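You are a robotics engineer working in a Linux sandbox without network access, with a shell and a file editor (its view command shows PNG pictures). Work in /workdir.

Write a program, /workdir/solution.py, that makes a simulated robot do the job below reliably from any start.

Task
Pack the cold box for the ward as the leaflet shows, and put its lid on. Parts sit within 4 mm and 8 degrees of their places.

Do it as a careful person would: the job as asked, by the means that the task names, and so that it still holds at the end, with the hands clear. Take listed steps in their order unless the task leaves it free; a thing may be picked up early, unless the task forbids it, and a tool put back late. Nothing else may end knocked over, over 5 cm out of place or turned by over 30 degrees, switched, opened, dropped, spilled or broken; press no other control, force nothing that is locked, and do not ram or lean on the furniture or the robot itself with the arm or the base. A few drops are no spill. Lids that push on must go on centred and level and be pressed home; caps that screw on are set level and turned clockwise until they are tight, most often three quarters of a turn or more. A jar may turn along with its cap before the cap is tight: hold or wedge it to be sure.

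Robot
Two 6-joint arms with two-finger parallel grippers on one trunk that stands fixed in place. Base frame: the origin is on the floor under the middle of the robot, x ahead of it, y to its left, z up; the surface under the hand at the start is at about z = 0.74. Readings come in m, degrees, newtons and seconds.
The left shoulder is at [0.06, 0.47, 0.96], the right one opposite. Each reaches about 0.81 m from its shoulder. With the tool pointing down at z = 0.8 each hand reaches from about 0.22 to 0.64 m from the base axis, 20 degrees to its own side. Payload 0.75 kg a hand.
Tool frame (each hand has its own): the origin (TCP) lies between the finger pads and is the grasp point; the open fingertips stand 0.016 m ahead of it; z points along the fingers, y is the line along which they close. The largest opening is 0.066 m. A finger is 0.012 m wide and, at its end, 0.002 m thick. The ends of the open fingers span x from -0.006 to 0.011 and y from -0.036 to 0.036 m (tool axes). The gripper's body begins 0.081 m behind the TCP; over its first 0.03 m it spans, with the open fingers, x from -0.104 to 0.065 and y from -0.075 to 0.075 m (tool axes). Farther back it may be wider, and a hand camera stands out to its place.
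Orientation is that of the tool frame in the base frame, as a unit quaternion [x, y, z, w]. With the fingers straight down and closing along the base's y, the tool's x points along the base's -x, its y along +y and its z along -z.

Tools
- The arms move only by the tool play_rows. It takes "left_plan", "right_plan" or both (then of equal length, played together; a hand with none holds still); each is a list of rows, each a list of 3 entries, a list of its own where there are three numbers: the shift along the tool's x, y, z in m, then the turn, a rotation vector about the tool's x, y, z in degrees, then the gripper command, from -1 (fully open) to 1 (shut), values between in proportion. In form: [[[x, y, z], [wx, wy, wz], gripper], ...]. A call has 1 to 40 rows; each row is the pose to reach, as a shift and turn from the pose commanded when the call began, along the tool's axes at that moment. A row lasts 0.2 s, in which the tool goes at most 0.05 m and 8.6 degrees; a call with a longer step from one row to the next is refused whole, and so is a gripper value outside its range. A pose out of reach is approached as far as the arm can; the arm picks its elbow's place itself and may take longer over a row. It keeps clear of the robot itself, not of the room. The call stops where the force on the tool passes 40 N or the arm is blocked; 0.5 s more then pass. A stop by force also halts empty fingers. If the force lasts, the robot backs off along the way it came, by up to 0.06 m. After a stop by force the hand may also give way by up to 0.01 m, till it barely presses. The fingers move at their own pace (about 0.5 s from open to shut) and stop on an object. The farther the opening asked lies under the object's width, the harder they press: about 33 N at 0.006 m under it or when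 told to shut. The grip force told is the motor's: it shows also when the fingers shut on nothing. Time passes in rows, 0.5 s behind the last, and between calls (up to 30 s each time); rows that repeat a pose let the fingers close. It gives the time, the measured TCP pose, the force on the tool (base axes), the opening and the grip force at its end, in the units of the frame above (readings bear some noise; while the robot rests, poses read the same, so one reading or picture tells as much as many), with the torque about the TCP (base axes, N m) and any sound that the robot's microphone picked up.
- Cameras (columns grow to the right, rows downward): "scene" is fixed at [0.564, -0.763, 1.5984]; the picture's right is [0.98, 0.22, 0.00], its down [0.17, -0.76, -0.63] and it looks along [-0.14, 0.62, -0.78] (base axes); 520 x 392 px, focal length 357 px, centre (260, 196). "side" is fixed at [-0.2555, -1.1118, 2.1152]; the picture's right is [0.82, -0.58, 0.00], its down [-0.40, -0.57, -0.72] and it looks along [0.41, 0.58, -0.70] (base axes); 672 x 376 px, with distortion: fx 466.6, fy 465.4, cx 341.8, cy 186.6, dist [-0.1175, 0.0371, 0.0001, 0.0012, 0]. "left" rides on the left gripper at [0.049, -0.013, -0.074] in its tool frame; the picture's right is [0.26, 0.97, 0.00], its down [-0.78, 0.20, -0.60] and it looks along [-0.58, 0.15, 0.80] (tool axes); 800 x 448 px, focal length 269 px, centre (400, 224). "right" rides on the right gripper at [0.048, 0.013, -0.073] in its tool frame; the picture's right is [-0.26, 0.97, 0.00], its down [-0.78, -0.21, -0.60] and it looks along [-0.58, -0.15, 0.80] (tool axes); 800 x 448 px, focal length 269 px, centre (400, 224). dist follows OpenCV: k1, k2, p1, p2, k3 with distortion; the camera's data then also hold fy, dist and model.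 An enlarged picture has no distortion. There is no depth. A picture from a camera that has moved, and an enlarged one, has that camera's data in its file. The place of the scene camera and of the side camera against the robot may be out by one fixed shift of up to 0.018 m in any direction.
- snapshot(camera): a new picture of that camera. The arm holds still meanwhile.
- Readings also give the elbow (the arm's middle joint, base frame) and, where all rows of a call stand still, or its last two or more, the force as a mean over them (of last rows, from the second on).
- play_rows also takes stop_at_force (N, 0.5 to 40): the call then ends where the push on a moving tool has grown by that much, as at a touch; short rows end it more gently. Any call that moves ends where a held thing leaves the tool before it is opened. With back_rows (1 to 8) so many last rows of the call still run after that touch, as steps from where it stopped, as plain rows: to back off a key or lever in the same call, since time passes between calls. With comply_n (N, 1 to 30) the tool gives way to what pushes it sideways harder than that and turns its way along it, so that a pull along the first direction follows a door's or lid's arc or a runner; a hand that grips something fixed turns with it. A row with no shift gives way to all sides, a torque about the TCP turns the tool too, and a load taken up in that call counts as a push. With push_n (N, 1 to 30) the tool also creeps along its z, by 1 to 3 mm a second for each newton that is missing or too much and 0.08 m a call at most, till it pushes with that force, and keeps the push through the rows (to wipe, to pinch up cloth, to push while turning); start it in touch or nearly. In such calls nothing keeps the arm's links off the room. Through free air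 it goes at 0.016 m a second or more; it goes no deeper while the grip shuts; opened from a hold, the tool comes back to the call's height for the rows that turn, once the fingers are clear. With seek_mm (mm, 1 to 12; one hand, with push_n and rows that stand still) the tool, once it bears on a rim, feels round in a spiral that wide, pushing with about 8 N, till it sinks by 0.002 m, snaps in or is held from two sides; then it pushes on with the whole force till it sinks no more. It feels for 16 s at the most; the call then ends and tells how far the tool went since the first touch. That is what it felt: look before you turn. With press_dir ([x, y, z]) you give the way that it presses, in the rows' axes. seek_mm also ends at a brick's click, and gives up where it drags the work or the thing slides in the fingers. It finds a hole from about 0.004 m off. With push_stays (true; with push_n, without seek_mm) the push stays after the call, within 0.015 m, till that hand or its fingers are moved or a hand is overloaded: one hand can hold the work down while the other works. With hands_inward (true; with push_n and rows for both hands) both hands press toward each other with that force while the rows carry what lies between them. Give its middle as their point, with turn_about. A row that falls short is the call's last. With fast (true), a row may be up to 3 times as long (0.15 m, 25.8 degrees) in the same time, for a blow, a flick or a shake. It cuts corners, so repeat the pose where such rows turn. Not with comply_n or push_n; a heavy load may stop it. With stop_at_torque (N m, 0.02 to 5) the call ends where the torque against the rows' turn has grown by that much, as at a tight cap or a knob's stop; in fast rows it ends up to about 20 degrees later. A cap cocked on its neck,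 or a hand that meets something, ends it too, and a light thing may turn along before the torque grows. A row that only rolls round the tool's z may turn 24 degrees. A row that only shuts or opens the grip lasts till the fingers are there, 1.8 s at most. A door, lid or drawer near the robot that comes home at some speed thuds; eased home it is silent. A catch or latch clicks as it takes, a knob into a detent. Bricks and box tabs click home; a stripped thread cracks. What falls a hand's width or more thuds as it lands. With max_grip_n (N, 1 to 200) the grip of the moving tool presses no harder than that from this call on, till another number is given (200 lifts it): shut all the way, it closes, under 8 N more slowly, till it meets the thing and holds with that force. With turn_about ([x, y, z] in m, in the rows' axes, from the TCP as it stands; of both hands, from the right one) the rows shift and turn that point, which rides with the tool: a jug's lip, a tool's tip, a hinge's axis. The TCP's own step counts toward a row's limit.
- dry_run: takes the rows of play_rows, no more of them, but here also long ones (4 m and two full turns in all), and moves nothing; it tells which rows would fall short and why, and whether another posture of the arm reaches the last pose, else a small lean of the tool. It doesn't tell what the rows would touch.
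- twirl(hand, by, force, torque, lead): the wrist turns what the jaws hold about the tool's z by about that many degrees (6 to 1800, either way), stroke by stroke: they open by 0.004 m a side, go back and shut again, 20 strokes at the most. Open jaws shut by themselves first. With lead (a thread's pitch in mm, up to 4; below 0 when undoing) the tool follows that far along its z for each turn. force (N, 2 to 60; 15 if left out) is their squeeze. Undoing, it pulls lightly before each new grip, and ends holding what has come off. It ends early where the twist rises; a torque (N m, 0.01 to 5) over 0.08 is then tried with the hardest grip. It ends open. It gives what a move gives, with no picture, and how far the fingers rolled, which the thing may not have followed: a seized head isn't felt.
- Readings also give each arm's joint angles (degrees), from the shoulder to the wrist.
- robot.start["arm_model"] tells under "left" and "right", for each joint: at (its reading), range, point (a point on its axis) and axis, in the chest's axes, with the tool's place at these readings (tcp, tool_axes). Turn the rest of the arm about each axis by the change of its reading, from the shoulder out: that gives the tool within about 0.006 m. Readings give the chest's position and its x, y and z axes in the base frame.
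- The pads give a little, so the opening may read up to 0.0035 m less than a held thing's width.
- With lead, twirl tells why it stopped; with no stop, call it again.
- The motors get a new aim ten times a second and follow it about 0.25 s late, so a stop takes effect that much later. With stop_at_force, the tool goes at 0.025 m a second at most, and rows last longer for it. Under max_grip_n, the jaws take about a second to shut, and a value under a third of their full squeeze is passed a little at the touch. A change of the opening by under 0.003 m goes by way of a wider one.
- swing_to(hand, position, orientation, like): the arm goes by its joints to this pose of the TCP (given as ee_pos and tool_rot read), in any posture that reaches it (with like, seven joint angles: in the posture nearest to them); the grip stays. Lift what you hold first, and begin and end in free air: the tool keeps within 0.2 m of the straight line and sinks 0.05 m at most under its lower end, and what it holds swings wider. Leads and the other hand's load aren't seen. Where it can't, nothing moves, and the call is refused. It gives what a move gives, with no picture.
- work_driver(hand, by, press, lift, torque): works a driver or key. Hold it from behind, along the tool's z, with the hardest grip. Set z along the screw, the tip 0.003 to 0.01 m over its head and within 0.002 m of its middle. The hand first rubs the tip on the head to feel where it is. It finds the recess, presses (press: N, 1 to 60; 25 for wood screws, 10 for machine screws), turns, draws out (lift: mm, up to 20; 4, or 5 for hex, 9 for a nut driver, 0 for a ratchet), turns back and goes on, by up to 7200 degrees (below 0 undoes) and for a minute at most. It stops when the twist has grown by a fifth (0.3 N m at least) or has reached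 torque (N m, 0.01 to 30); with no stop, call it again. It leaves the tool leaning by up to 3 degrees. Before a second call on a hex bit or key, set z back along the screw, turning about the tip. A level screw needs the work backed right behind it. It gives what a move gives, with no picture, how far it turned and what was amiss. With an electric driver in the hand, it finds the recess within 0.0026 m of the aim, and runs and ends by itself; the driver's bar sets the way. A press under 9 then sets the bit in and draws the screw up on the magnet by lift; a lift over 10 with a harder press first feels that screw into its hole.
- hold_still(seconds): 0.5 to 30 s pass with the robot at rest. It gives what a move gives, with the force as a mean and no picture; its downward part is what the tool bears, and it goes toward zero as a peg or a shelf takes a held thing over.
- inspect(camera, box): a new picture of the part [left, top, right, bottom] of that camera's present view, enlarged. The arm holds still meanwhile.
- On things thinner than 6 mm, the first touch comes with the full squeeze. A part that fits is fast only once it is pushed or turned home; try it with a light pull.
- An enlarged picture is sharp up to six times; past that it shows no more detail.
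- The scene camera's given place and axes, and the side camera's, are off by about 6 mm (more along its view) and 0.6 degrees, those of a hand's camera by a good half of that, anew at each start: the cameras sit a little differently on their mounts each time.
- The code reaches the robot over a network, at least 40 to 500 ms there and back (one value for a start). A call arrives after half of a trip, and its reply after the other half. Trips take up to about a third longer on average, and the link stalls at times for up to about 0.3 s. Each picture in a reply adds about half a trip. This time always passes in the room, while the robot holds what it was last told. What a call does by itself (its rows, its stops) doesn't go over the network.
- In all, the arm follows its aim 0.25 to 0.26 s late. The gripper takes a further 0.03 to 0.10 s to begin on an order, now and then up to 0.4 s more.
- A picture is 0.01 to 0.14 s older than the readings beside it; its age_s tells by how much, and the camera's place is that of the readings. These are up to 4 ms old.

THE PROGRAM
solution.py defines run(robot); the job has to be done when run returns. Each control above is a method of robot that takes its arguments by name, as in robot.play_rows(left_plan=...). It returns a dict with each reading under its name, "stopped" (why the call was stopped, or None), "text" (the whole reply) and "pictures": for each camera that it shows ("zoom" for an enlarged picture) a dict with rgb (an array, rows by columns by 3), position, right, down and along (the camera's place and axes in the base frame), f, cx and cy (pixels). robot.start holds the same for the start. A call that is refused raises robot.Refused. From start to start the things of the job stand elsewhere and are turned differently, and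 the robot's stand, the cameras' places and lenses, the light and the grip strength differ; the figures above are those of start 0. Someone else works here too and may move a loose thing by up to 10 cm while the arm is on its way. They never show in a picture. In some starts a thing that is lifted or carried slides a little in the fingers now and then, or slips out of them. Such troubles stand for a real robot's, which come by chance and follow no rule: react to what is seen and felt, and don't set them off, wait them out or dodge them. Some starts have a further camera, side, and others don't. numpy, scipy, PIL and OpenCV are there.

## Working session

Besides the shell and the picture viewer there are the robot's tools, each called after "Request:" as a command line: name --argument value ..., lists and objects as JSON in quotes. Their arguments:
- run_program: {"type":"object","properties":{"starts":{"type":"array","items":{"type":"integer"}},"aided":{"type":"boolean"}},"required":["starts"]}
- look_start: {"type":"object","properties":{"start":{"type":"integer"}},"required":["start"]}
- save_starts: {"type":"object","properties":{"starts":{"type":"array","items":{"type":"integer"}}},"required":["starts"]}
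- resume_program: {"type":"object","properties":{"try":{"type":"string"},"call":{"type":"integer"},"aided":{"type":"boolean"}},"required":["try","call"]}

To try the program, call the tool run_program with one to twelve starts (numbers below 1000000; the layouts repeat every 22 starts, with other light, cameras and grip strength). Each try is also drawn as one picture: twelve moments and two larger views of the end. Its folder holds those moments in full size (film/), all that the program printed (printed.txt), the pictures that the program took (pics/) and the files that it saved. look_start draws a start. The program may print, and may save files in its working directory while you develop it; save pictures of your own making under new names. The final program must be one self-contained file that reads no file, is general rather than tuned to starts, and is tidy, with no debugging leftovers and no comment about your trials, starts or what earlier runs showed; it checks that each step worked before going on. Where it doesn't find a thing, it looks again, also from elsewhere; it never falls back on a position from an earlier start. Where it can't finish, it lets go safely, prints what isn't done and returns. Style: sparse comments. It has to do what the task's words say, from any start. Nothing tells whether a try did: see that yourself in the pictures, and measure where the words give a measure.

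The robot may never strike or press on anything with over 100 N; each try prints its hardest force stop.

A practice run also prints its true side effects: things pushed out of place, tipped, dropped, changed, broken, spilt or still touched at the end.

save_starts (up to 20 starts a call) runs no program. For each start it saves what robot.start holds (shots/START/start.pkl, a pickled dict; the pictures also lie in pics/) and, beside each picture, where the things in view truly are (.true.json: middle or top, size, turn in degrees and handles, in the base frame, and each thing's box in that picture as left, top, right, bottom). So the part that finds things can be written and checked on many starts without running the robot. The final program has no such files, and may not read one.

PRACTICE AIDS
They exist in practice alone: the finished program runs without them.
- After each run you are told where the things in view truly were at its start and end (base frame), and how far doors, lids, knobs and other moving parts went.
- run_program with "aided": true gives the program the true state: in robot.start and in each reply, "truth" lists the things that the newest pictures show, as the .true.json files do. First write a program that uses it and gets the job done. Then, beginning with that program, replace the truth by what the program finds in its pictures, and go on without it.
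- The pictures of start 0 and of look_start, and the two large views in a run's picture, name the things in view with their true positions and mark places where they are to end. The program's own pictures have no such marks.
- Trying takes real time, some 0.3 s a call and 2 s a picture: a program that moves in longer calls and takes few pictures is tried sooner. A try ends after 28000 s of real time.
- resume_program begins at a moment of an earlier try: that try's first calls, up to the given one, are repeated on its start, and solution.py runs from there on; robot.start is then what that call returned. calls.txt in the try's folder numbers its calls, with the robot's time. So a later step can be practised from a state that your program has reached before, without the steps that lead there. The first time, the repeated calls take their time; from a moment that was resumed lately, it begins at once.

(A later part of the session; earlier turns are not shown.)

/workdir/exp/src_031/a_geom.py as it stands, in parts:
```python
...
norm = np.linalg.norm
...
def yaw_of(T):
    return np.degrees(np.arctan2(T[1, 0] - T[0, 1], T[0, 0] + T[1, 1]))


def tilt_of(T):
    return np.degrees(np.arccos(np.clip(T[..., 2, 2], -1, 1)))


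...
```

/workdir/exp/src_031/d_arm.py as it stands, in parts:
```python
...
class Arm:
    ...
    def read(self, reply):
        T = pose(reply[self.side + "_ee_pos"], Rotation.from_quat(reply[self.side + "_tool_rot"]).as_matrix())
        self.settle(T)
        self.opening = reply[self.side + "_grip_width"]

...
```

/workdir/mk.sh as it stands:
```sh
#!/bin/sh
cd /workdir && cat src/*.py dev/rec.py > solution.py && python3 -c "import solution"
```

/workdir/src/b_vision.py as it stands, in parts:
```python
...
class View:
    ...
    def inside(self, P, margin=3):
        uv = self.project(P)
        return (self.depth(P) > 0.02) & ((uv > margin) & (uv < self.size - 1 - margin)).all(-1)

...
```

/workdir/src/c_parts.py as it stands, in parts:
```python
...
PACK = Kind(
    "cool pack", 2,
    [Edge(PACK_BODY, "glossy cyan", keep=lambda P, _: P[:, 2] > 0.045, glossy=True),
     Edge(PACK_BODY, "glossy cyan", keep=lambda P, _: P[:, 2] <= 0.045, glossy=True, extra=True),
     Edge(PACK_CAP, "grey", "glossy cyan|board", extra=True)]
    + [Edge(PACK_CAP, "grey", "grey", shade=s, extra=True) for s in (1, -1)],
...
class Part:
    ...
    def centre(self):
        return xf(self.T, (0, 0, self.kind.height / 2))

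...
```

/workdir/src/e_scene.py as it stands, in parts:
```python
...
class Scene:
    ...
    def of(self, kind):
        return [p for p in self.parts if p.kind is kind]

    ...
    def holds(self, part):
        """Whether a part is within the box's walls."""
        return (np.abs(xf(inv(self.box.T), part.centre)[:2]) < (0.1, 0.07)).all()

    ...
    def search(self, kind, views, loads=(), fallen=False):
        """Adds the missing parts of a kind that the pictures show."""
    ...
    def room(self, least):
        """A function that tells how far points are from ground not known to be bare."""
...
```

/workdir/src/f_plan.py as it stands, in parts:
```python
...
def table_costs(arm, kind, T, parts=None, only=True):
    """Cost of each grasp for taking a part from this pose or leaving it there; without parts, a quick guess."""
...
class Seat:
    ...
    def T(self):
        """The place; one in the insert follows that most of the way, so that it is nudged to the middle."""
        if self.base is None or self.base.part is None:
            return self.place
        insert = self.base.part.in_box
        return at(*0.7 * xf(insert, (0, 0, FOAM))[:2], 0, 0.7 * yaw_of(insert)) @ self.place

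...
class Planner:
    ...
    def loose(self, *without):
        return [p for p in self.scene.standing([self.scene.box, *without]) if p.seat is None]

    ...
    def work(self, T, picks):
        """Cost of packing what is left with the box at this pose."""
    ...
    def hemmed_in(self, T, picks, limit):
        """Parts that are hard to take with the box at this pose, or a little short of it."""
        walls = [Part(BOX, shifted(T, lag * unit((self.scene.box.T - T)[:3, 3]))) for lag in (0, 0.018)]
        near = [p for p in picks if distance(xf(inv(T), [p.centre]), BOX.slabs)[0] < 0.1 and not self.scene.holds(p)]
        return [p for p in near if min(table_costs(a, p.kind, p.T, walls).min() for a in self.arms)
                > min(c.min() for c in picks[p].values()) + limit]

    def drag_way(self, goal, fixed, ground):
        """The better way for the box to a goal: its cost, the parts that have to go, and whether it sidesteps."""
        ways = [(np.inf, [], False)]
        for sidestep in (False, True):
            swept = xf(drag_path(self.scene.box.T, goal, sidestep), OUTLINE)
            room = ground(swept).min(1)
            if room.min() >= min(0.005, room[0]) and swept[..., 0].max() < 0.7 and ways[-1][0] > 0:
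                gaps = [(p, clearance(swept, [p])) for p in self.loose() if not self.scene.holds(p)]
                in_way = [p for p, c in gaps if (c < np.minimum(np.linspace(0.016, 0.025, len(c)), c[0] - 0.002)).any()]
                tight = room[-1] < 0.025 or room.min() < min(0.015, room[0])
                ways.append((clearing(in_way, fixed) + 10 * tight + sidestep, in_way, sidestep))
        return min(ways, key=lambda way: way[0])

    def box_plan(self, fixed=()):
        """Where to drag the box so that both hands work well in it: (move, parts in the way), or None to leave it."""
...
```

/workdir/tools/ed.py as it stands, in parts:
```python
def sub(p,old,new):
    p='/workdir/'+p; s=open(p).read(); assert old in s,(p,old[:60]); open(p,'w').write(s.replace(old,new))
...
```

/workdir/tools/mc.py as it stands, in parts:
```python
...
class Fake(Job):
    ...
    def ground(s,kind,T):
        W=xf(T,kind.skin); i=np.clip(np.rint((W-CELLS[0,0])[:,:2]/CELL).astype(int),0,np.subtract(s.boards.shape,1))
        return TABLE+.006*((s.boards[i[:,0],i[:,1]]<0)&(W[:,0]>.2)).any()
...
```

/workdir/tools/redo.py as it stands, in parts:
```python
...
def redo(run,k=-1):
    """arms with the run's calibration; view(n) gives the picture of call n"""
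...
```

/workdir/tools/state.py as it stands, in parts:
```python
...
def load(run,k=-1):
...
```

```bash
cd /workdir && sed -n 261,520p src/g_job.py
```

```text
                arm.line(raised(arm.tool, CARRY))
            self.plan.barred.append(Part(part.kind, target))
            target = None

    def carry_out(self, move):
        arm, part = move.arm, move.part
        if DEBUG: DEBUG("move", move)
        if not self.take(move):
            return
        to_rim = TABLE + HOVER - xf(part.T, part.kind.points)[:, 2].min()
        try:
            arm.line(raised(arm.tool, max(to_rim * self.scene.holds(part), CARRY)), 0.008)
            self.look(arm)
            if move.target is not None:
                self.set_down(arm, move.target)
            elif not self.seat(arm):
                self.set_down(arm)
        except Slipped:
            if DEBUG: DEBUG("SLIPPED")
            self.recover(arm)

    def recover(self, arm):
        """Finds a part that has slipped from the hand; if it has slid into a seat, it stays there."""
        part, arm.held = arm.held, None
        part.T = arm.tool @ arm.hold
        arm.grip(self.plan.widest(arm))
        arm.line(raised(arm.tool, CARRY))
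        self.look_again(part)
        found = self.scene.parts[-1]
        lies = inv(self.scene.box.T) @ found.T
        for seat in self.plan.free(part.kind) * (part.kind is self.next_kind() and part.kind is not LID):
            if max(np.divide(seat.error(lies), (0.008, 10))) < 1:
                self.packed(found, seat, lies)

    # ---- the box

    def drag(self, move):
        arm, scene = move.arm, self.scene
        if DEBUG: DEBUG("move", move)
        if not self.take(move):
            return
        start = scene.box.T
        rows = np.rint(199 * ease(int(gap(start, move.target)[0] / 0.01) + 8)).astype(int)
        path = drag_path(start, move.target, move.sidestep, 200)[rows]
        try:
            arm.trace(raised(path @ inv(start) @ arm.tool, 0.002), touching=True)
            scene.put_box(arm.tool @ arm.hold)
            self.let_go(arm, 0.06)
        except Slipped:
            arm.held = None
            scene.put_box(arm.tool @ arm.hold)
            arm.line(raised(arm.tool, 0.06))
        scene.calibration.box_moved()
        self.find_box_again(0.03)

    def bring_box(self):
        """Draws the box to where both hands reach into it, after clearing its way."""
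        plan, fixed = self.plan, []
        for _ in range(16):
            found = plan.box_plan(fixed)
            if DEBUG: DEBUG("boxplan", found, fixed)
            if found is None:
                break
            move, in_way = found
            way = [Part(BOX, T) for T in drag_path(self.scene.box.T, move.target, move.sidestep)]
            if not in_way:
                self.drag(move)
                fixed = []
            elif aside := plan.aside(in_way[0], way, move.target) or plan.freeing(in_way[0]):
                self.carry_out(aside)
            else:
                fixed.append(in_way[0])

    def take_stock(self):
        """Maps the table afresh and thinks the box's place over."""
        self.scene.bare[:], self.plan.barred = 0, []
        for view in self.tour():
            self.scene.map_ground(view)
        self.bring_box()

    # ---- packing

    def seat(self, arm):
        """Lowers the held part into its seat and leaves it there; False if it is still in the hand."""
        scene, part = self.scene, arm.held
        for attempt in range(4):
            seat, turn = self.plan.best_seat(arm)
            if seat is None:
                return False
            way = Lowering(scene, arm, seat, turn)
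            sight = self.hover(way, attempt > 1)
            if sight is not None and way.lower(sight):
                break
        else:
            return False
        if part.kind is LID:
            arm.press(18, 2)
        self.let_go(arm, max(seat.rise - 0.035, 0.05))
        self.packed(part, seat, seat.T @ turn, self.other(arm) if part.kind is LID else arm)
        return True

    def packed(self, part, seat, in_box, witness=None):
        seat.part, part.seat, part.in_box = part, seat, in_box
        self.scene.put_box(self.scene.box.T)
        self.scene.calibration.box_moved()
        self.check(part, [witness and self.look(witness)])

    def hover(self, way, by_feel):
        """Brings the part over its seat; gives the function that measures both, or None if the box is not where it was."""
        arm, scene, over = way.arm, self.scene, way.goal(way.seat.rise)
        kind, watcher = arm.held.kind, functools.cache(lambda: self.watcher(arm))

        def watched(view=None):
            lies = watcher()()
            if lies is not None and kind is LID:
                arm.hold = inv(arm.tool) @ scene.box.T @ lies
            elif lies is not None:
                scene.put_box(arm.tool @ arm.hold @ inv(lies))
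                scene.box.seen = view
            return lies is not None

        def sight():
            if kind is LID:
                return watched()
            view = self.look(arm)
            foot = (arm.tool @ arm.hold)[:3, 3]
            if kind in BULKY and foot[2] > TABLE + RIM - 0.018 and scene.blur(foot) > 0.0014:
                watched(view)
            return view.load_seen or by_feel and arm.hold_seen

        self.go(arm, arm.solve(over)[0] if kind is LID else self.plan.vantage(arm, over))
        first = None if kind is LID else self.look(arm)
        if not (first is not None and first is scene.box.seen or kind in BULKY and watched(first)):
            self.find_box_again(0.03)
        elif max(np.divide(gap(over, way.goal(way.seat.rise)), (0.02, 10))) < 1:
            if way.miss()[0] > 0.02:
                self.go(arm, arm.solve(way.goal(way.seat.rise))[0])
                watcher.cache_clear()
            return sight

    def watcher(self, arm):
        """Brings the other hand's camera to the box; gives a function that measures the held part's pose in the box's frame."""
        scene, helper, kind = self.scene, self.other(arm), arm.held.kind
        walls = xf(scene.box.T, np.vstack([rounded(0.109, 0.079, 0.014, z, n=2) for z in (0.0, RIM)]))
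        load = xf(arm.tool @ arm.hold, kind.skin[::len(kind.skin) // 24])
        _, q = self.plan.viewpoint([helper], np.vstack([walls, load]), 0.31, slant=45, keen=2)
        helper.aperture = 0.066
        self.go(helper, helper.home if q is None else q, alone=False)
        doubts = spread(0.008, 0.008, 1.5, 2) if kind is LID else spread(0.005, 0.001, 0.3, 0.4)
        box = None

        def watch():
            nonlocal box
            view = helper.picture()
            view.blockers += arm.solids(0.012)
            lies, start = inv(scene.box.T) @ arm.tool @ arm.hold, scene.box.T if box is None else box
            cover = moved(start @ lies, kind.solids, 0.008 if box is None else 0.004)
            F = None if box is None else fit([view], BOX, box, spread(0.0007, 0.0003, 0.1, 0.3), cover, 0.004)
            if F is None or F.share < 0.65 and F.total > 20:
                F = fit([view], BOX, start, spread(0.008, 0.005, 1.2, 2), cover, 0.012)
                if not (F.good(0.6, 50) or F.good(0.85, 30)):
                    return None
            box = F.T
            G = best_of(fit([view], kind, box @ lies, doubts, moved(box, BOX.solids), d) for d in (0.005, 0.012))
            if DEBUG: DEBUG("watch", view, G, F, arm)
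            return inv(box) @ G.T if G.good(0.6, 35) else None
        return watch

    def check(self, part, views):
        """Makes sure that a packed part sits right, from further sides if need be; if not, it counts as loose again."""
        scene, seat, shun = self.scene, part.seat, []
        top = xf(part.T, part.kind.points[part.kind.points[:, 2] > 0.45 * part.kind.height])
        part.seen, slant = None, 45 * (part.kind is LID)
        for k in range(3):
            view = views[-1] if k == 0 else self.look_at(top, 0.2 + part.kind.radius, shun, without=[part], slant=slant)
            if view is None:
                continue
            views.append(view)
            shun.append(unit(view.eye - top.mean(0)))
            seen = scene.see_packed(part, view, scene.loads(view))
            if DEBUG: DEBUG("seated", part, view)
            if max(np.divide(seat.error(part.in_box), (0.0048, 7))) < 1 and (seen or scene.shows_top(part, view)):
                return
        seat.part = part.seat = None
        part.misses = 0 * part.misses
        if part.seen is None:
            self.look_again(part, [v for v in views[-1:] if v])

    def review(self):
        """Looks over all that is in the box."""
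        view = self.look_at(xf(self.scene.box.T, rounded(0.08, 0.04, 0.01, 0.075, n=2)), 0.24)
        views = [view]
        for part in [p for p in self.scene.parts if p.seat is not None and p.kind is not INSERT]:
            self.check(part, views)

    def next_kind(self):
        return next((kind for kind in ORDER if self.plan.free(kind)), None)

    def pack(self):
        reviewed, stand, setbacks, idle = False, None, 0, 0
        for _ in range(50):
            kind = self.next_kind()
            if kind is None:
                return
            if stand is None or max(np.divide(gap(stand, self.scene.box.T), (0.03, 15))) > 1:
                self.bring_box()
                stand = self.scene.box.T
            if kind is LID and not reviewed:
                self.review()
                reviewed = self.next_kind() is LID
                continue
            move, free = self.plan.choose(kind), self.plan.free(kind)
            if np.isfinite(move.cost) and idle < 6:
                self.carry_out(move)
                idle = (idle + 1) * (free == self.plan.free(kind))
                continue
            if setbacks == 4:
                raise Stuck("the %s cannot be brought to its place" % kind.name)
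            setbacks, idle = setbacks + 1, 0
            self.look_again(move.part)
            self.take_stock()
        if self.next_kind() is not None:
            raise Stuck("the %s would not go into its place" % self.next_kind().name)

    def withdraw(self):
        for arm in sorted(self.arms, key=lambda a: a.held is None):
            with contextlib.suppress(Stuck, arm.robot.Refused):
                with contextlib.suppress(Slipped):
                    if arm.held is not None:
                        self.set_down(arm)
                arm.held = None
                self.park(arm)


def run(robot):
    job = Job(robot)
    try:
        job.survey()
        job.pack()
        print("The cold box is packed and closed.")
    except (Stuck, robot.Refused) as why:
        print("Stopped: %s. Not in place: %s." % (why, ", ".join(s.kind.name for s in job.plan.seats if s.part is None)))
    job.withdraw()
```

```bash
cd /workdir && cat tools/redo.py tools/mc.py tools/rates.py tools/why.py; cat dev/rec.py; ls exp exp/mc
```

```text
exec(open('/workdir/tools/dbg.py').read())
def redo(run,k=-1):
    """arms with the run's calibration; view(n) gives the picture of call n"""
    L=load(run); r=Replay(L); arms={h:Arm(r,h) for h in('left','right')}; E={e['n']:e for e in L}
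    def view(n):
        r.next=E[n]; a=arms[E[n]['args']['camera']]
        a.opening=[e['reply'][a.side+'_grip_width'] for e in L if e['n']<=n and a.side+'_grip_width' in e['reply']][-1]
        return a.picture()
    first=[view(e['n']) for e in L if e['call']=='snapshot' and e['n']<=21]
    for a in arms.values(): a.find_fingers([v for v in first if v.arm is a])
    st=pickle.load(open(f'/workdir/runs/{run}/states.pkl','rb'))[k]
    S=Scene(list(arms.values())); K={k.name:k for k in KINDS}
    for a,e in zip(S.arms,st['errors']): a.errors=e
    S.parts=[Part(K[p[0]],p[1]) for p in st['parts']]; S.box=S.of(BOX)[0]; S.bare=st['bare']
    return S,view
"""planner only, with random shifts and drops: mc.py first last"""
import os; os.environ['OMP_NUM_THREADS']=os.environ['OPENBLAS_NUM_THREADS']='1'
import time,traceback
src=open('/workdir/tools/sim.py').read().split("if __name__")[0]; exec(src)
cv2.setNumThreads(1)
SEATS=seats_of_box()
def seats_of_box():
    for s in SEATS: s.part=None
    return SEATS
class Fake(Job):
    def __init__(s,seed):
        s.rng=np.random.default_rng(seed); s.scene=S=layout(seed%22); s.arms=S.arms; s.plan=Planner(S); s.out=[]; s.n=0; s.worst=0
        s.boards=S.bare.copy(); s.remap()
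        r=s.rng
        s.shifts=set(r.choice([0,0,1,1,2,2,3,4,5,6,7,8,9,10],2).tolist()); s.drops=set(r.choice([0,1,1,2,2,3,4,5,6,7,8,9,10],2).tolist()); s.takes=0
    def remap(s):
        S=s.scene; S.bare=s.boards.copy(); P=CELLS.reshape(-1,1,3)+(0,0,.012)
        S.bare[(clearance(P,S.parts)<.014).reshape(S.bare.shape)]=0
    def ground(s,kind,T):
        W=xf(T,kind.skin); i=np.clip(np.rint((W-CELLS[0,0])[:,:2]/CELL).astype(int),0,np.subtract(s.boards.shape,1))
        return TABLE+.006*((s.boards[i[:,0],i[:,1]]<0)&(W[:,0]>.2)).any()
    def valid(s,part,T,gap_):
        W=xf(T,part.kind.skin); others=[p for p in s.scene.parts if p is not part and (p.seat is None or part.kind is not BOX)]
        if W[:,0].min()<.2 or W[:,0].max()>.72 or np.abs(W[:,1]).max()>.62: return False
        return clearance(W,others)>gap_ and all(clearance(xf(p.T,p.kind.skin),[Part(part.kind,T)])>gap_ for p in others)
    def shift(s,part):
        for _ in range(60):
            a=s.rng.uniform(0,2*np.pi); T=shifted(part.T,s.rng.uniform(.03,.1)*np.array([np.cos(a),np.sin(a),0]))
            T=raised(T,s.ground(part.kind,T)-xf(T,part.kind.points)[:,2].min())
            inbox=(np.abs(xf(inv(s.scene.box.T),T[:3,3])[:2])<(.11,.08)).all() and part.kind is not BOX
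            if s.valid(part,T,.003) and not inbox and (part.kind is not BOX or T[2,3]<TABLE+.001):
                s.out.append('SHIFT %s>(%.2f,%.2f)'%(part.kind.name,*T[:2,3]))
                if part.kind is BOX: s.scene.put_box(T)
                else: part.T=T
                return
    def drop(s,part,goal):
        r=s.rng; k=part.kind; S=s.scene
        for _ in range(200):
            t=r.uniform(0,1)*(r.random()<.3); c=part.centre*(1-t)+goal*t+r.normal(0,.03 if k.radius<.07 else .01,3)
            rest=k.rests[r.choice(len(k.rests),p={1:[1],2:[.2,.8],3:[.2,.7,.1]}[len(k.rests)])]
            T=at(c[0],c[1],TABLE,r.uniform(0,360) if k.radius<.07 else yaw_of(part.T)+r.normal(0,10))@rest
            inbox=(np.abs(xf(inv(S.box.T),c)[:2])<(.1,.07)).all()
            lid=S.of(LID)[0]; onlid=k is not LID and (np.abs(xf(inv(lid.T),c)[:2])<(.1,.07)).all()
            z=TABLE+FLOOR+FOAM*any(p.seat is not None for p in S.of(INSERT)) if inbox else lid.T[2,3]+.0222 if onlid else s.ground(k,T)
            T=raised(T,z+.0005-xf(T,k.points)[:,2].min())
            if (k.radius<.07 or not inbox) and s.valid(part,T,0):
                part.T=T; s.out.append('DROP %s>(%.2f,%.2f) tilt %d%s'%(k.name,*c[:2],tilt_of(T),' INBOX' if inbox else ' ONLID' if onlid else '')); return
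    def step(s,move):
        s.n+=1; s.out.append(say(move)); s.worst=max(s.worst,move.cost)
        if s.n>40: raise Stuck('too many')
        s.takes+=1
        if s.takes-1 in s.shifts: s.shift(move.part); return False
        return True
    def drag(s,move):
        if s.step(move): s.scene.put_box(shifted(move.target,.012*unit((s.scene.box.T-move.target)[:3,3])))
    def carry_out(s,move):
        if not s.step(move): return
        if s.takes-1 in s.drops: return s.drop(move.part,s.scene.box.centre if move.target is None else move.target[:3,3])
        if move.target is not None: move.part.T=move.target; return
        seat=min(s.plan.free(move.part.kind),key=lambda x:x.costs(move.arm,s.scene.box.T)[move.index])
        seat.part=move.part; move.part.seat=seat; move.part.in_box=seat.T; s.scene.put_box(s.scene.box.T)
    def look_again(s,part,views=()): pass
    def review(s): pass
    def tour(s): s.remap(); s.out.append('STOCK'); return []
if __name__=='__main__':
  seeds=range(int(sys.argv[1]),int(sys.argv[2])) if sys.argv[1]!='-' else map(int,sys.argv[2:])
  for seed in seeds:
    t=time.time(); J=Fake(seed); res='ok'
    try: J.pack()
    except Stuck as e: res='FAIL '+str(e)
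    except Exception: res='FAIL CRASH '+traceback.format_exc()[-300:]
    if res!='ok':
        pickle.dump([dict(parts=[(p.kind.name,p.T.copy(),p.misses.copy(),p.seat and J.plan.seats.index(p.seat),p.in_box) for p in J.scene.parts],bare=J.scene.bare,errors=[a.errors for a in J.arms])],open('/workdir/exp/mc/%d.pkl'%seed,'wb'))
    print(seed,res,'n=%d worst %.0f %.0fs ::'%(J.n,J.worst,time.time()-t),' | '.join(J.out),flush=True)
"""single-picture detection of each true part in survey pictures: rates.py out runs..."""
import os; os.environ['OMP_NUM_THREADS']=os.environ['OPENBLAS_NUM_THREADS']='1'
exec(open('/workdir/tools/sim.py').read().split("if __name__")[0])
cv2.setNumThreads(1)
import collections
def views_of(run):
    if run.isdigit():
        class R: start=pickle.load(open(f'shots/{run}/start.pkl','rb'))
        out=[]
        for h in('left','right'):
            a=Arm(R,h); v=View(R.start['pictures'][h]); v.arm,v.q,v.opening=a,a.q,a.opening; a.place(v); out.append(v)
        return int(run),out
    L=load(run); r=Replay(L); arms={h:Arm(r,h) for h in('left','right')}; V=[]
    for e in [e for e in L if e['call']=='snapshot'][:10]: r.next=e; V.append(arms[e['args']['camera']].picture())
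    for a in arms.values(): a.find_fingers([v for v in V if v.arm is a])
    for v in V: v.arm.place(v)
    S=Scene(list(arms.values())); S.find_box(V)
    return int(run.split('start')[1]),V
only=os.environ.get('KINDS'); lying=os.environ.get('LYING')
stat=collections.defaultdict(lambda:[0,0]); ims=[]; false=collections.Counter(); fims=[]
for run in sys.argv[2:]:
    s,V=views_of(run); S=layout(s%22)
    for v in V:
        for kind in KINDS[1:]:
            if only and kind.name not in only.split(','): continue
            near=[p for p in S.of(kind) if norm(p.centre-v.eye)<.48 and v.sees(xf(p.T,kind.points),S.solids([p],.004)).mean()>.97 and (not lying or tilt_of(p.T)>45)]
            if not near and lying: continue
            found=spot(v,kind,[s_ for p in S.parts if p.kind is not kind and KINDS.index(p.kind)<KINDS.index(kind) for s_ in p.solids()],fallen=True)
            for p in near:
                ok=any(norm(Part(kind,F.T).centre-p.centre)<.03 and abs(tilt_of(F.T)-tilt_of(p.T))<30 for F in found)
                k=(kind.name,'lying' if tilt_of(p.T)>45 else 'up'); stat[k][0]+=ok; stat[k][1]+=1
                if not ok:
                    im=crop(v,p.centre,kind.radius+.04,size=150); cv2.putText(im,run[-4:],(2,12),0,.45,(0,0,255),1); ims.append(im)
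            for F in found:
                if all(norm(Part(kind,F.T).centre-p.centre)>.04 for p in S.of(kind)):
                    false[kind.name]+=1; im=crop(v,Part(kind,F.T).centre,kind.radius+.04,draw(v,[(kind,F.T)]),size=150); cv2.putText(im,run[-4:],(2,12),0,.45,(255,0,255),1); fims.append(im)
print(dict(stat),'false',dict(false))
if ims+fims: tile(ims[:60]+fims[:20],10,sys.argv[1])
exec(open('/workdir/tools/state.py').read())
ims=[]
for a in sys.argv[1:]:
    S,P=load(int(a) if a.isdigit() else a); im=draw(S,name=None,scale=600); cv2.putText(im,a,(5,20),0,.7,(0,0,0),2); ims.append(im[20:])
    print(a)
    for p in P.loose():
        c=min(c.min() for _,_,c in P.picks(p))
        if c>7: print('  ',p.kind.name,p.centre,'tilt %d'%tilt_of(p.T),'pick %.1f'%c,'nobox %.1f'%min(c.min() for _,_,c in P.picks(p,[S.box])),'alone %.1f'%min(c.min() for _,_,c in P.picks(p,S.parts)))
tile(ims,2)


import pickle, time, traceback
LOG, NOTES, REC, LIMIT = [], [], [], 700
NAMES={'cold box':BOX,'cool pack':PACK,'insulin vial':VIAL,'temperature logger':LOGGER,'vial insert':INSERT,'cold box lid':LID}
STATES=[]
OUT=open('debug.txt','w')
def say(*a):
    print('%3d'%REC[0].n,*a,file=OUT,flush=True)
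def six(D):
    return '[%s mm %s deg]'%(' '.join('%.1f'%x for x in D[:3,3]*1e3),' '.join('%.1f'%x for x in np.degrees(logm(D[:3,:3]))))
def truth_rel(kind,near):
    """true foot of the part nearest to a point, in the box frame"""
    tr=getattr(REC[0],'truth_',None) or []
    b=[t for t in tr if t['name']=='cold box']; c=[t for t in tr if NAMES.get(t['name']) is kind]
    if not b or not c: return ''
    t=min(c,key=lambda t:norm(np.subtract(t['centre'],near))); B=at(*b[0]['centre'][:2],TABLE,b[0]['yaw'])
    return 'TRUE centre in box %s yaw %d tilt %d'%((xf(inv(B),t['centre'])*1e3).round(0),wrap(t['yaw']-b[0]['yaw']),t['tilt'])
def DEBUG(what,*a):
    job=REC[1] if len(REC)>1 else None
    if what in('load','box','part'):
        arm,view,F=a[:3]; kind=arm.held.kind if what=='load' else BOX if what=='box' else a[3].kind
        NOTES.append(dict(n=REC[0].n,what=what,kind=kind.name,T=F.T,cam=view.T,count=F.count,share=F.share,opening=view.opening,tool=arm.true(view.q)))
        if what=='load': say('   load',F.count,'%.2f'%F.share,six(inv(arm.hold)@inv(arm.true(view.q))@F.T),'open %.1f'%(view.opening*1e3))
        elif what=='box':
            if F.count: say('   box',F.count,'%.2f'%F.share,six(inv(job.scene.box.T)@F.T))
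        elif F.count and norm(a[3].centre-view.eye)<.2: say('   part',kind.name,F.count,'%.2f'%F.share,six(inv(a[3].T)@F.T))
    elif what=='watch':
        view,lid,box,arm=a
        for k,F in((arm.held.kind,lid),(BOX,box)): NOTES.append(dict(n=REC[0].n,what=what,kind=k.name,T=F.T,cam=view.T,count=F.count,share=F.share,opening=view.opening,tool=view.arm.true(view.q)))
        say('   watch',lid.count,'%.2f'%lid.share,box.count,'%.2f'%box.share,six(inv(box.T)@lid.T),'corr',((inv(box.T)@lid.T-inv(job.scene.box.T)@arm.tool@arm.hold)[:3,3]*1e3).round(1))
    elif what=='move':
        m=a[0];k=m.part.kind
        say('MOVE',k.name,m.arm.side,'at',m.part.centre.round(3),'a%d p%d c%.1f'%(m.index[0],k.pitches[m.index[1]],m.cost),'' if m.target is None else '> %s tilt %d yaw %d'%(m.target[:2,3].round(2),tilt_of(m.target),yaw_of(m.target)),'t=%.0f'%REC[0].t)
    elif what=='boxplan':
        f,fixed=a; say('BOXPLAN',None if f is None else '%s > %s yaw %d, in way %s'%(f[0].arm.side,f[0].target[:2,3].round(2),yaw_of(f[0].target),[p.kind.name for p in f[1]]),'fixed',[p.kind.name for p in fixed])
        STATES.append(dict(n=REC[0].n,parts=[(p.kind.name,p.T.copy(),p.misses.copy(),p.seat and job.plan.seats.index(p.seat),p.in_box) for p in job.scene.parts],bare=job.scene.bare.copy(),errors=[x.errors for x in job.arms],q=[x.q for x in job.arms]))
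        pickle.dump(STATES,open('states.pkl','wb'))
    elif what=='grasp': say('  grasp err',six(inv(a[1])@a[0].tool))
    elif what=='down': say('  down',six(inv(a[1])@a[0].tool@a[0].hold))
    elif what=='miss':
        way,aside,why=a; arm=way.arm; B=inv(job.scene.box.T); goal=B@way.place(0,aside); T=B@arm.tool@arm.hold; D=T@inv(goal); D[:3,3]=T[:3,3]-goal[:3,3]
        say('  ',why,six(D),'%.1f'%(way.miss(aside)[0]*1e3),truth_rel(arm.held.kind,xf(arm.tool@arm.hold,(0,0,arm.held.kind.height/2))) if LOG[-1]['call']=='snapshot' else '')
    elif what=='seated':
        p,view=a; T=p.in_box; e=p.seat.error(T)
        say(' SEATED',p.kind.name,p.seen is view,(xf(T,(0,0,p.kind.height/2))*1e3).round(1),'err %.1f mm %.1f deg'%(e[0]*1e3,e[1]),truth_rel(p.kind,p.centre))
    else: say(what,*a)


class Recorder:
    truth_ = None
    t = 0

    def __init__(self, robot):
        self.robot, self.start, self.Refused, self.n = robot, robot.start, robot.Refused, 0
        REC.append(self)
        self.keep("start", {}, robot.start)

    def keep(self, name, args, r):
        d = {k: v for k, v in r.items() if k not in ("pictures",)}
        d["pictures"] = {c: {k: v for k, v in p.items() if k != "rgb"} for c, p in r.get("pictures", {}).items()}
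        LOG.append(dict(call=name, n=self.n, args=args, reply=d, wall=time.time()))
        if "t" in r: self.t = r["t"]
        if r.get("truth"): self.truth_ = r["truth"]
        if r.get("stopped"): say("   STOPPED", r["stopped"])
        for l in r.get('text','').split('\n'):
            if any(w in l for w in('sound','heard','click','thud','seek','push')): say('   TEXT',l[:200])

    def __getattr__(self, name):
        f = getattr(self.robot, name)

        def call(**args):
            if self.n > LIMIT: raise RuntimeError('call budget')
            r = f(**args)
            self.n += 1
            self.keep(name, args, r)
            return r
        return call


real_run, real_init = run, Job.__init__
def init(self, robot):
    real_init(self, robot); REC.append(self)
Job.__init__ = init


def run(robot):
    np.set_printoptions(precision=4, suppress=True, linewidth=170)
    try:
        real_run(Recorder(robot))
    except Exception:
        print(traceback.format_exc()[-300:]); say(traceback.format_exc())
    finally:
        print('calls',REC[0].n,'t %.0f'%REC[0].t,'cpu %.0f'%time.process_time())
        pickle.dump(LOG, open("log.pkl", "wb")); pickle.dump(NOTES, open("notes.pkl", "wb"))
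exp:
base.py
e1.py
e2.py
e3.py
e4.py
e5.py
e6.py
final_025.py
final_027.py
kin.py
mc
r1617.txt
replay
replay305
replay309
src_025
src_031
src_v1

exp/mc:
1006.pkl
1012.pkl
1018.pkl
19.pkl
2.pkl
39.pkl
a.txt
a2.txt
b.txt
b2.txt
```

```bash
cd /workdir && grep -nE "MOVE|BOXPLAN|SLIP|STOPPED" runs/032_start324/debug.txt | head -30; cat > /tmp/t1.py <<'E'
exec(open('/workdir/tools/redo.py').read())
S,view=redo('032_start324',0)
L=load('032_start324')
ns=[e['n'] for e in L if e['call']=='snapshot' and 70<e['n']<130]
print(ns)
packs=S.of(PACK)
for p in packs: print(p.centre,tilt_of(p.T))
gone=min(packs,key=lambda p:norm(p.centre[:2]-(0.335,-0.277)))
keep=list(S.parts)
for n in ns:
    v=view(n)
    if not v.inside(np.array([0.335,-0.277,0.75])): continue
    S.parts=[p for p in keep if p is not gone]
    S.search(PACK,[v],fallen=True)
    if len(S.of(PACK))==2:
        p=S.parts[-1]; print(n,p.centre.round(3),'cap dir',p.T[:3,2].round(2))
    else: print(n,'none')
E
python3 /tmp/t1.py
```

```text
3: 21 BOXPLAN left > [0.33 0.  ] yaw 15, in way [] fixed []
4: 21 MOVE cold box left at [0.543 0.017 0.79 ] a13 p15 c0.6 > [0.33 0.  ] tilt 0 yaw 15 t=44
8: 33 BOXPLAN None fixed []
9: 33 MOVE cool pack right at [ 0.549 -0.329  0.783] a0 p-7 c1.5  t=87
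34: 60 MOVE cool pack right at [ 0.406 -0.402  0.751] a12 p-82 c19.3 > [ 0.31 -0.26] tilt 90 yaw -30 t=130
40: 75 MOVE cool pack right at [ 0.341 -0.278  0.751] a0 p52 c11.3 > [ 0.34 -0.2 ] tilt 0 yaw 150 t=159
43: 82 SLIPPED
50:110 MOVE cool pack right at [ 0.335 -0.277  0.751] a0 p52 c11.5 > [ 0.34 -0.2 ] tilt 0 yaw 150 t=259
53:116 SLIPPED
60:144 MOVE cool pack right at [ 0.331 -0.277  0.751] a0 p52 c11.5 > [ 0.34 -0.2 ] tilt 0 yaw 150 t=363
67:159 MOVE cool pack right at [ 0.34  -0.198  0.779] a12 p15 c2.5  t=402
110:199 MOVE vial insert left at [0.64  0.343 0.781] a4 p7 c1.4  t=456
137:228 MOVE vial left at [0.375 0.22  0.769] a21 p0 c0.7  t=502
160:248 MOVE vial right at [ 0.445 -0.1    0.769] a6 p0 c1.0  t=537
216:291 MOVE vial left at [0.725 0.146 0.757] a23 p135 c29.1 > [0.49 0.43] tilt 90 yaw -90 t=604
223:306 MOVE vial left at [0.493 0.399 0.757] a0 p52 c9.2 > [0.49 0.44] tilt 0 yaw -120 t=638
229:320 MOVE vial left at [0.492 0.44  0.771] a8 p0 c0.7  t=666
257:344 MOVE logger left at [0.408 0.333 0.771] a3 p7 c0.5  t=702
293:371 MOVE lid right at [ 0.576 -0.225  0.769] a0 p7 c0.2  t=741
[78, 86, 88, 90, 93, 95, 98, 100, 103, 105, 108, 110, 112, 120, 122, 124, 127, 129]
[ 0.4056 -0.4024  0.7507] 90.215916158105
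[ 0.5485 -0.3292  0.7834] 0.49724739697569664
78 [ 0.341 -0.28   0.75 ] cap dir [ 0.86 -0.5  -0.03]
86 [ 0.334 -0.276  0.752] cap dir [ 0.85 -0.53  0.04]
88 [ 0.338 -0.276  0.745] cap dir [ 0.85 -0.52  0.01]
90 [ 0.333 -0.274  0.746] cap dir [ 0.85 -0.53 -0.  ]
93 [ 0.336 -0.268  0.753] cap dir [ 0.85 -0.53  0.01]
95 none
98 [ 0.334 -0.277  0.759] cap dir [ 0.86 -0.51  0.03]
100 [ 0.338 -0.276  0.755] cap dir [ 0.84 -0.54 -0.02]
108 [ 0.335 -0.284  0.764] cap dir [ 0.86 -0.51 -0.02]
110 [ 0.335 -0.276  0.75 ] cap dir [ 0.85 -0.53 -0.04]
112 [ 0.337 -0.277  0.75 ] cap dir [ 0.85 -0.53 -0.02]
120 [ 0.317 -0.266  0.749] cap dir [-0.84  0.55  0.  ]
122 [ 0.335 -0.275  0.743] cap dir [ 0.84 -0.55  0.02]
124 none
127 [ 0.333 -0.269  0.754] cap dir [ 0.85 -0.53  0.01]
129 none
```

```bash
cd /workdir && cat tools/ed.py; grep -E "^(19|1018|1006) " exp/mc/*.txt | cut -c1-1800; python3 tools/why.py 19 1018
```

```text
def sub(p,old,new):
    p='/workdir/'+p; s=open(p).read(); assert old in s,(p,old[:60]); open(p,'w').write(s.replace(old,new))
def between(p,a,b,new):
    p='/workdir/'+p; s=open(p).read(); i=s.index(a); j=s.index(b,i) if b else len(s); open(p,'w').write(s[:i]+new+s[j:])
exp/mc/a2.txt:19 FAIL the cool pack cannot be brought to its place n=3 worst 4 142s :: vialL p0 c4.3>(0.40,0.16) | packR p0 c4.4>(0.34,-0.20) | boxR p22 c1.6>(0.30,0.00) | SHIFT cold box>(0.63,-0.03) | STOCK | STOCK | STOCK | STOCK
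exp/mc/b.txt:1006 FAIL the cool pack cannot be brought to its place n=9 worst 23 33s :: boxL p7 c0.6>(0.33,0.00) | packR p-7 c1.5 | DROP cool pack>(0.55,-0.37) tilt 90 | packR p82 c14.3>(0.25,-0.30 lying) | SHIFT cool pack>(0.55,-0.42) | packR p-82 c18.0>(0.31,-0.26 lying) | packR p-52 c10.1>(0.28,-0.28) | SHIFT cool pack>(0.26,-0.26) | packR p-52 c10.4>(0.28,-0.28) | DROP cool pack>(0.27,-0.30) tilt 90 | packR p82 c23.0>(0.24,-0.44 lying) | STOCK | packR p52 c11.2>(0.34,-0.16) | packR p-7 c1.4 | STOCK | STOCK | STOCK
exp/mc/b2.txt:1018 FAIL the cool pack cannot be brought to its place n=11 worst 2 336s :: boxL p0 c0.1>(0.33,0.04) | packR p-7 c1.4 | DROP cool pack>(0.43,-0.03) tilt 90 | packR p-7 c2.1 | STOCK | boxL p0 c0.0>(0.33,0.12) | boxL p0 c0.0>(0.33,0.12) | boxL p0 c0.0>(0.33,0.12) | SHIFT cold box>(0.37,0.09) | boxL p0 c0.0>(0.33,0.12) | boxL p0 c0.0>(0.33,0.12) | boxL p0 c0.0>(0.33,0.12) | boxL p0 c0.0>(0.33,0.12) | SHIFT cold box>(0.40,0.16) | boxL p0 c0.0>(0.33,0.12) | STOCK | STOCK | STOCK
19
1018
   cool pack [ 0.4296 -0.0265  0.7504] tilt 90 pick inf nobox 0.5 alone 0.5
```

View /workdir/view/a.png

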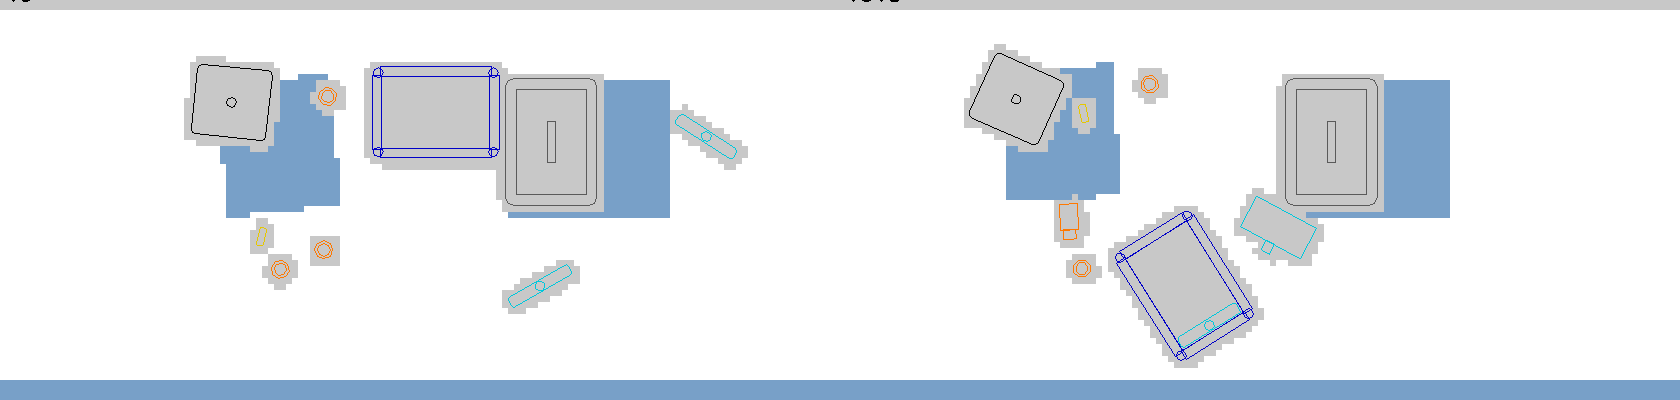

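```bash
cd /workdir && cat tools/state.py; cat > /tmp/t2.py <<'E'
exec(open('/workdir/tools/state.py').read())
import time
S,P=load(1018)
box=S.box; print(box.T[:2,3],yaw_of(box.T))
pk=[p for p in P.loose() if p.kind is PACK][0]
picks = {p: {a: table_costs(a, p.kind, p.T) for a in P.arms} for p in P.loose()}
print('hemmed now',[p.kind.name for p in P.hemmed_in(box.T,picks,9)])
print('box only',[table_costs(a,PACK,pk.T,[box]).min() for a in P.arms])
print('all',[c.min() for _,_,c in P.picks(pk)])
t=time.time(); f=P.box_plan(); print(time.time()-t)
print(f and (f[0].target[:2,3],yaw_of(f[0].target),[p.kind.name for p in f[1]]))
f=P.box_plan([pk]);print(f and (f[0].target[:2,3],yaw_of(f[0].target),[p.kind.name for p in f[1]]))
print('work',P.work(box.T,picks))
E
python3 /tmp/t2.py
```

```text
exec(open('/workdir/tools/dbg.py').read())
def load(run,k=-1):
    st=pickle.load(open(f'/workdir/exp/mc/{run}.pkl' if isinstance(run,int) else f'/workdir/runs/{run}/states.pkl','rb'))[k]
    class R: start=pickle.load(open('/workdir/shots/0/start.pkl','rb'))
    arms=[Arm(R,h) for h in('left','right')]; S=Scene(arms); P=Planner(S)
    for a,e in zip(arms,st['errors']): a.errors=e; a.q=a.home
    S.bare=st['bare']; K={k.name:k for k in KINDS}
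    for name,T,misses,seat,in_box in st['parts']:
        p=Part(K[name],T); p.misses=misses; p.in_box=in_box
        if seat is not None: p.seat=P.seats[seat]; p.seat.part=p
        S.parts.append(p)
    S.box=S.of(BOX)[0]
    return S,P
def draw(S,extra=(),name='view/a.png',scale=900):
    img=np.full((int(.7*scale),int(1.4*scale),3),200,np.uint8)
    def px(P): return np.c_[(0.7-P[:,1])*scale,(0.85-P[:,0])*scale].astype(np.int32)
    for c,b in zip(CELLS.reshape(-1,3),S.bare.ravel()):
        u=px(c[None])[0]; img[u[1]-5:u[1]+5,u[0]-5:u[0]+5]=(255,255,255) if b>0 else (200,160,120) if b<0 else (200,200,200)
    col={'cold box':(200,0,0),'lid':(90,90,90),'vial insert':(0,0,0),'cool pack':(220,200,0),'vial':(0,120,255),'logger':(0,200,230)}
    for p in list(S.parts)+list(extra):
        for s in p.kind.slabs:
            cv2.polylines(img,[cv2.convexHull(px(xf(p.T,prism(*s,n=3))))],True,col[p.kind.name] if p in S.parts else (0,0,255),1)
    if name: cv2.imwrite(name,img)
    return img
[0.3405 0.1259] -148.0
hemmed now []
box only [np.float64(inf), np.float64(inf)]
all [np.float64(inf), np.float64(inf)]
3.152556896209717
None
None
work 13.200930787791547
```

```bash
cd /workdir && cat > /tmp/e.py <<'E'
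exec(open('/workdir/tools/ed.py').read())
sub('src/f_plan.py',"BOX.slabs)[0] < 0.1 and not self.scene.holds(p)]","BOX.slabs)[0] < 0.14 and not self.scene.holds(p)]")
sub('src/f_plan.py',"""            room = ground(swept).min(1)
            if room.min() >= min(0.005, room[0]) and swept[..., 0].max() < 0.7 and ways[-1][0] > 0:""",
"""            room, far = ground(swept).min(1), swept[..., 0].max(1)
            if room.min() >= min(0.005, room[0]) and far.max() <= max(0.7, far[0]) and ways[-1][0] > 0:""")
E
python3 /tmp/e.py && ./mk.sh && python3 /tmp/t2.py; (python3 tools/mc.py - 19 1006 > exp/mc/c1.txt &  python3 tools/mc.py - 1018 2 > exp/mc/c2.txt; wait); cat exp/mc/c1.txt exp/mc/c2.txt | cut -c1-900
```

```text
[0.3405 0.1259] -148.0
hemmed now ['cool pack']
box only [np.float64(inf), np.float64(inf)]
all [np.float64(inf), np.float64(inf)]
11.919853687286377
(array([0.36, 0.16]), np.float64(-178.0), [])
(array([0.36, 0.16]), np.float64(-178.0), [])
work 13.200930787791547
19 ok n=16 worst 18 78s :: vialL p0 c4.3>(0.40,0.16) | packR p0 c4.4>(0.34,-0.20) | boxR p22 c1.6>(0.30,0.00) | SHIFT cold box>(0.63,-0.03) | boxR p30 c2.7>(0.30,0.00) | packR p-7 c1.2 | packR p15 c1.4 | SHIFT cool pack>(0.53,-0.44) | packR p15 c1.4 | insertL p15 c0.5 | vialL p0 c0.9 | vialL p0 c1.3 | vialL p30 c7.8>(0.40,0.16) | DROP vial>(0.62,0.12) tilt 90 | vialL p112 c18.0>(0.48,0.43 lying) | vialL p52 c9.7>(0.49,0.44) | vialL p7 c1.7 | loggerL p0 c0.4 | lidR p7 c0.2
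1006 FAIL the cool pack cannot be brought to its place n=9 worst 23 39s :: boxL p7 c0.6>(0.33,0.00) | packR p-7 c1.5 | DROP cool pack>(0.55,-0.37) tilt 90 | packR p82 c14.3>(0.25,-0.30 lying) | SHIFT cool pack>(0.55,-0.42) | packR p-82 c18.0>(0.31,-0.26 lying) | packR p-52 c10.1>(0.28,-0.28) | SHIFT cool pack>(0.26,-0.26) | packR p-52 c10.4>(0.28,-0.28) | DROP cool pack>(0.27,-0.30) tilt 90 | packR p82 c23.0>(0.24,-0.44 lying) | STOCK | packR p52 c11.2>(0.34,-0.16) | packR p-7 c1.4 | STOCK | STOCK | STOCK
1018 ok n=18 worst 21 49s :: boxL p0 c0.1>(0.33,0.04) | packR p-7 c1.4 | DROP cool pack>(0.43,-0.03) tilt 90 | packR p-7 c2.1 | STOCK | boxL p0 c0.0>(0.30,0.16) | packR p82 c21.1>(0.27,-0.24 lying) | packR p52 c12.5>(0.31,-0.16) | SHIFT cool pack>(0.24,-0.30) | packR p52 c12.6>(0.31,-0.16) | packL p30 c3.4 | insertL p7 c0.8 | vialL p0 c1.1 | SHIFT vial>(0.41,0.28) | vialL p0 c1.0 | vialL p-90 c13.7>(0.42,0.41 lying) | vialL p-45 c9.4>(0.43,0.44) | vialL p0 c1.5 | vialL p30 c7.6>(0.52,0.12) | vialL p7 c1.4 | loggerL p7 c1.6 | lidR p30 c2.1
2 ok n=16 worst 24 58s :: vialR p0 c4.5>(0.34,-0.24) | loggerL p-15 c4.8>(0.37,0.24) | SHIFT logger>(0.42,0.01) | loggerR p-30 c8.5>(0.37,-0.32) | DROP logger>(0.41,0.03) tilt 90 | boxL p7 c0.5>(0.58,0.06) | loggerL p112 c24.1>(0.48,0.41 lying) | boxL p7 c0.3>(0.30,-0.04) | packR p15 c1.1 | packR p-7 c1.3 | insertL p7 c0.2 | SHIFT vial insert>(0.63,0.37) | insertL p7 c0.1 | vialR p0 c1.0 | vialL p-7 c1.9 | vialL p15 c2.0 | loggerL p52 c11.3>(0.49,0.44) | loggerL p7 c0.6 | lidR p0 c0.1
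```

```bash
cd /workdir && ./mk.sh && awk 'length>130{print FILENAME": "FNR}' src/*.py; python3 -m pyflakes solution.py 2>&1 | head
```

```text
python3.13: No module named pyflakes
```

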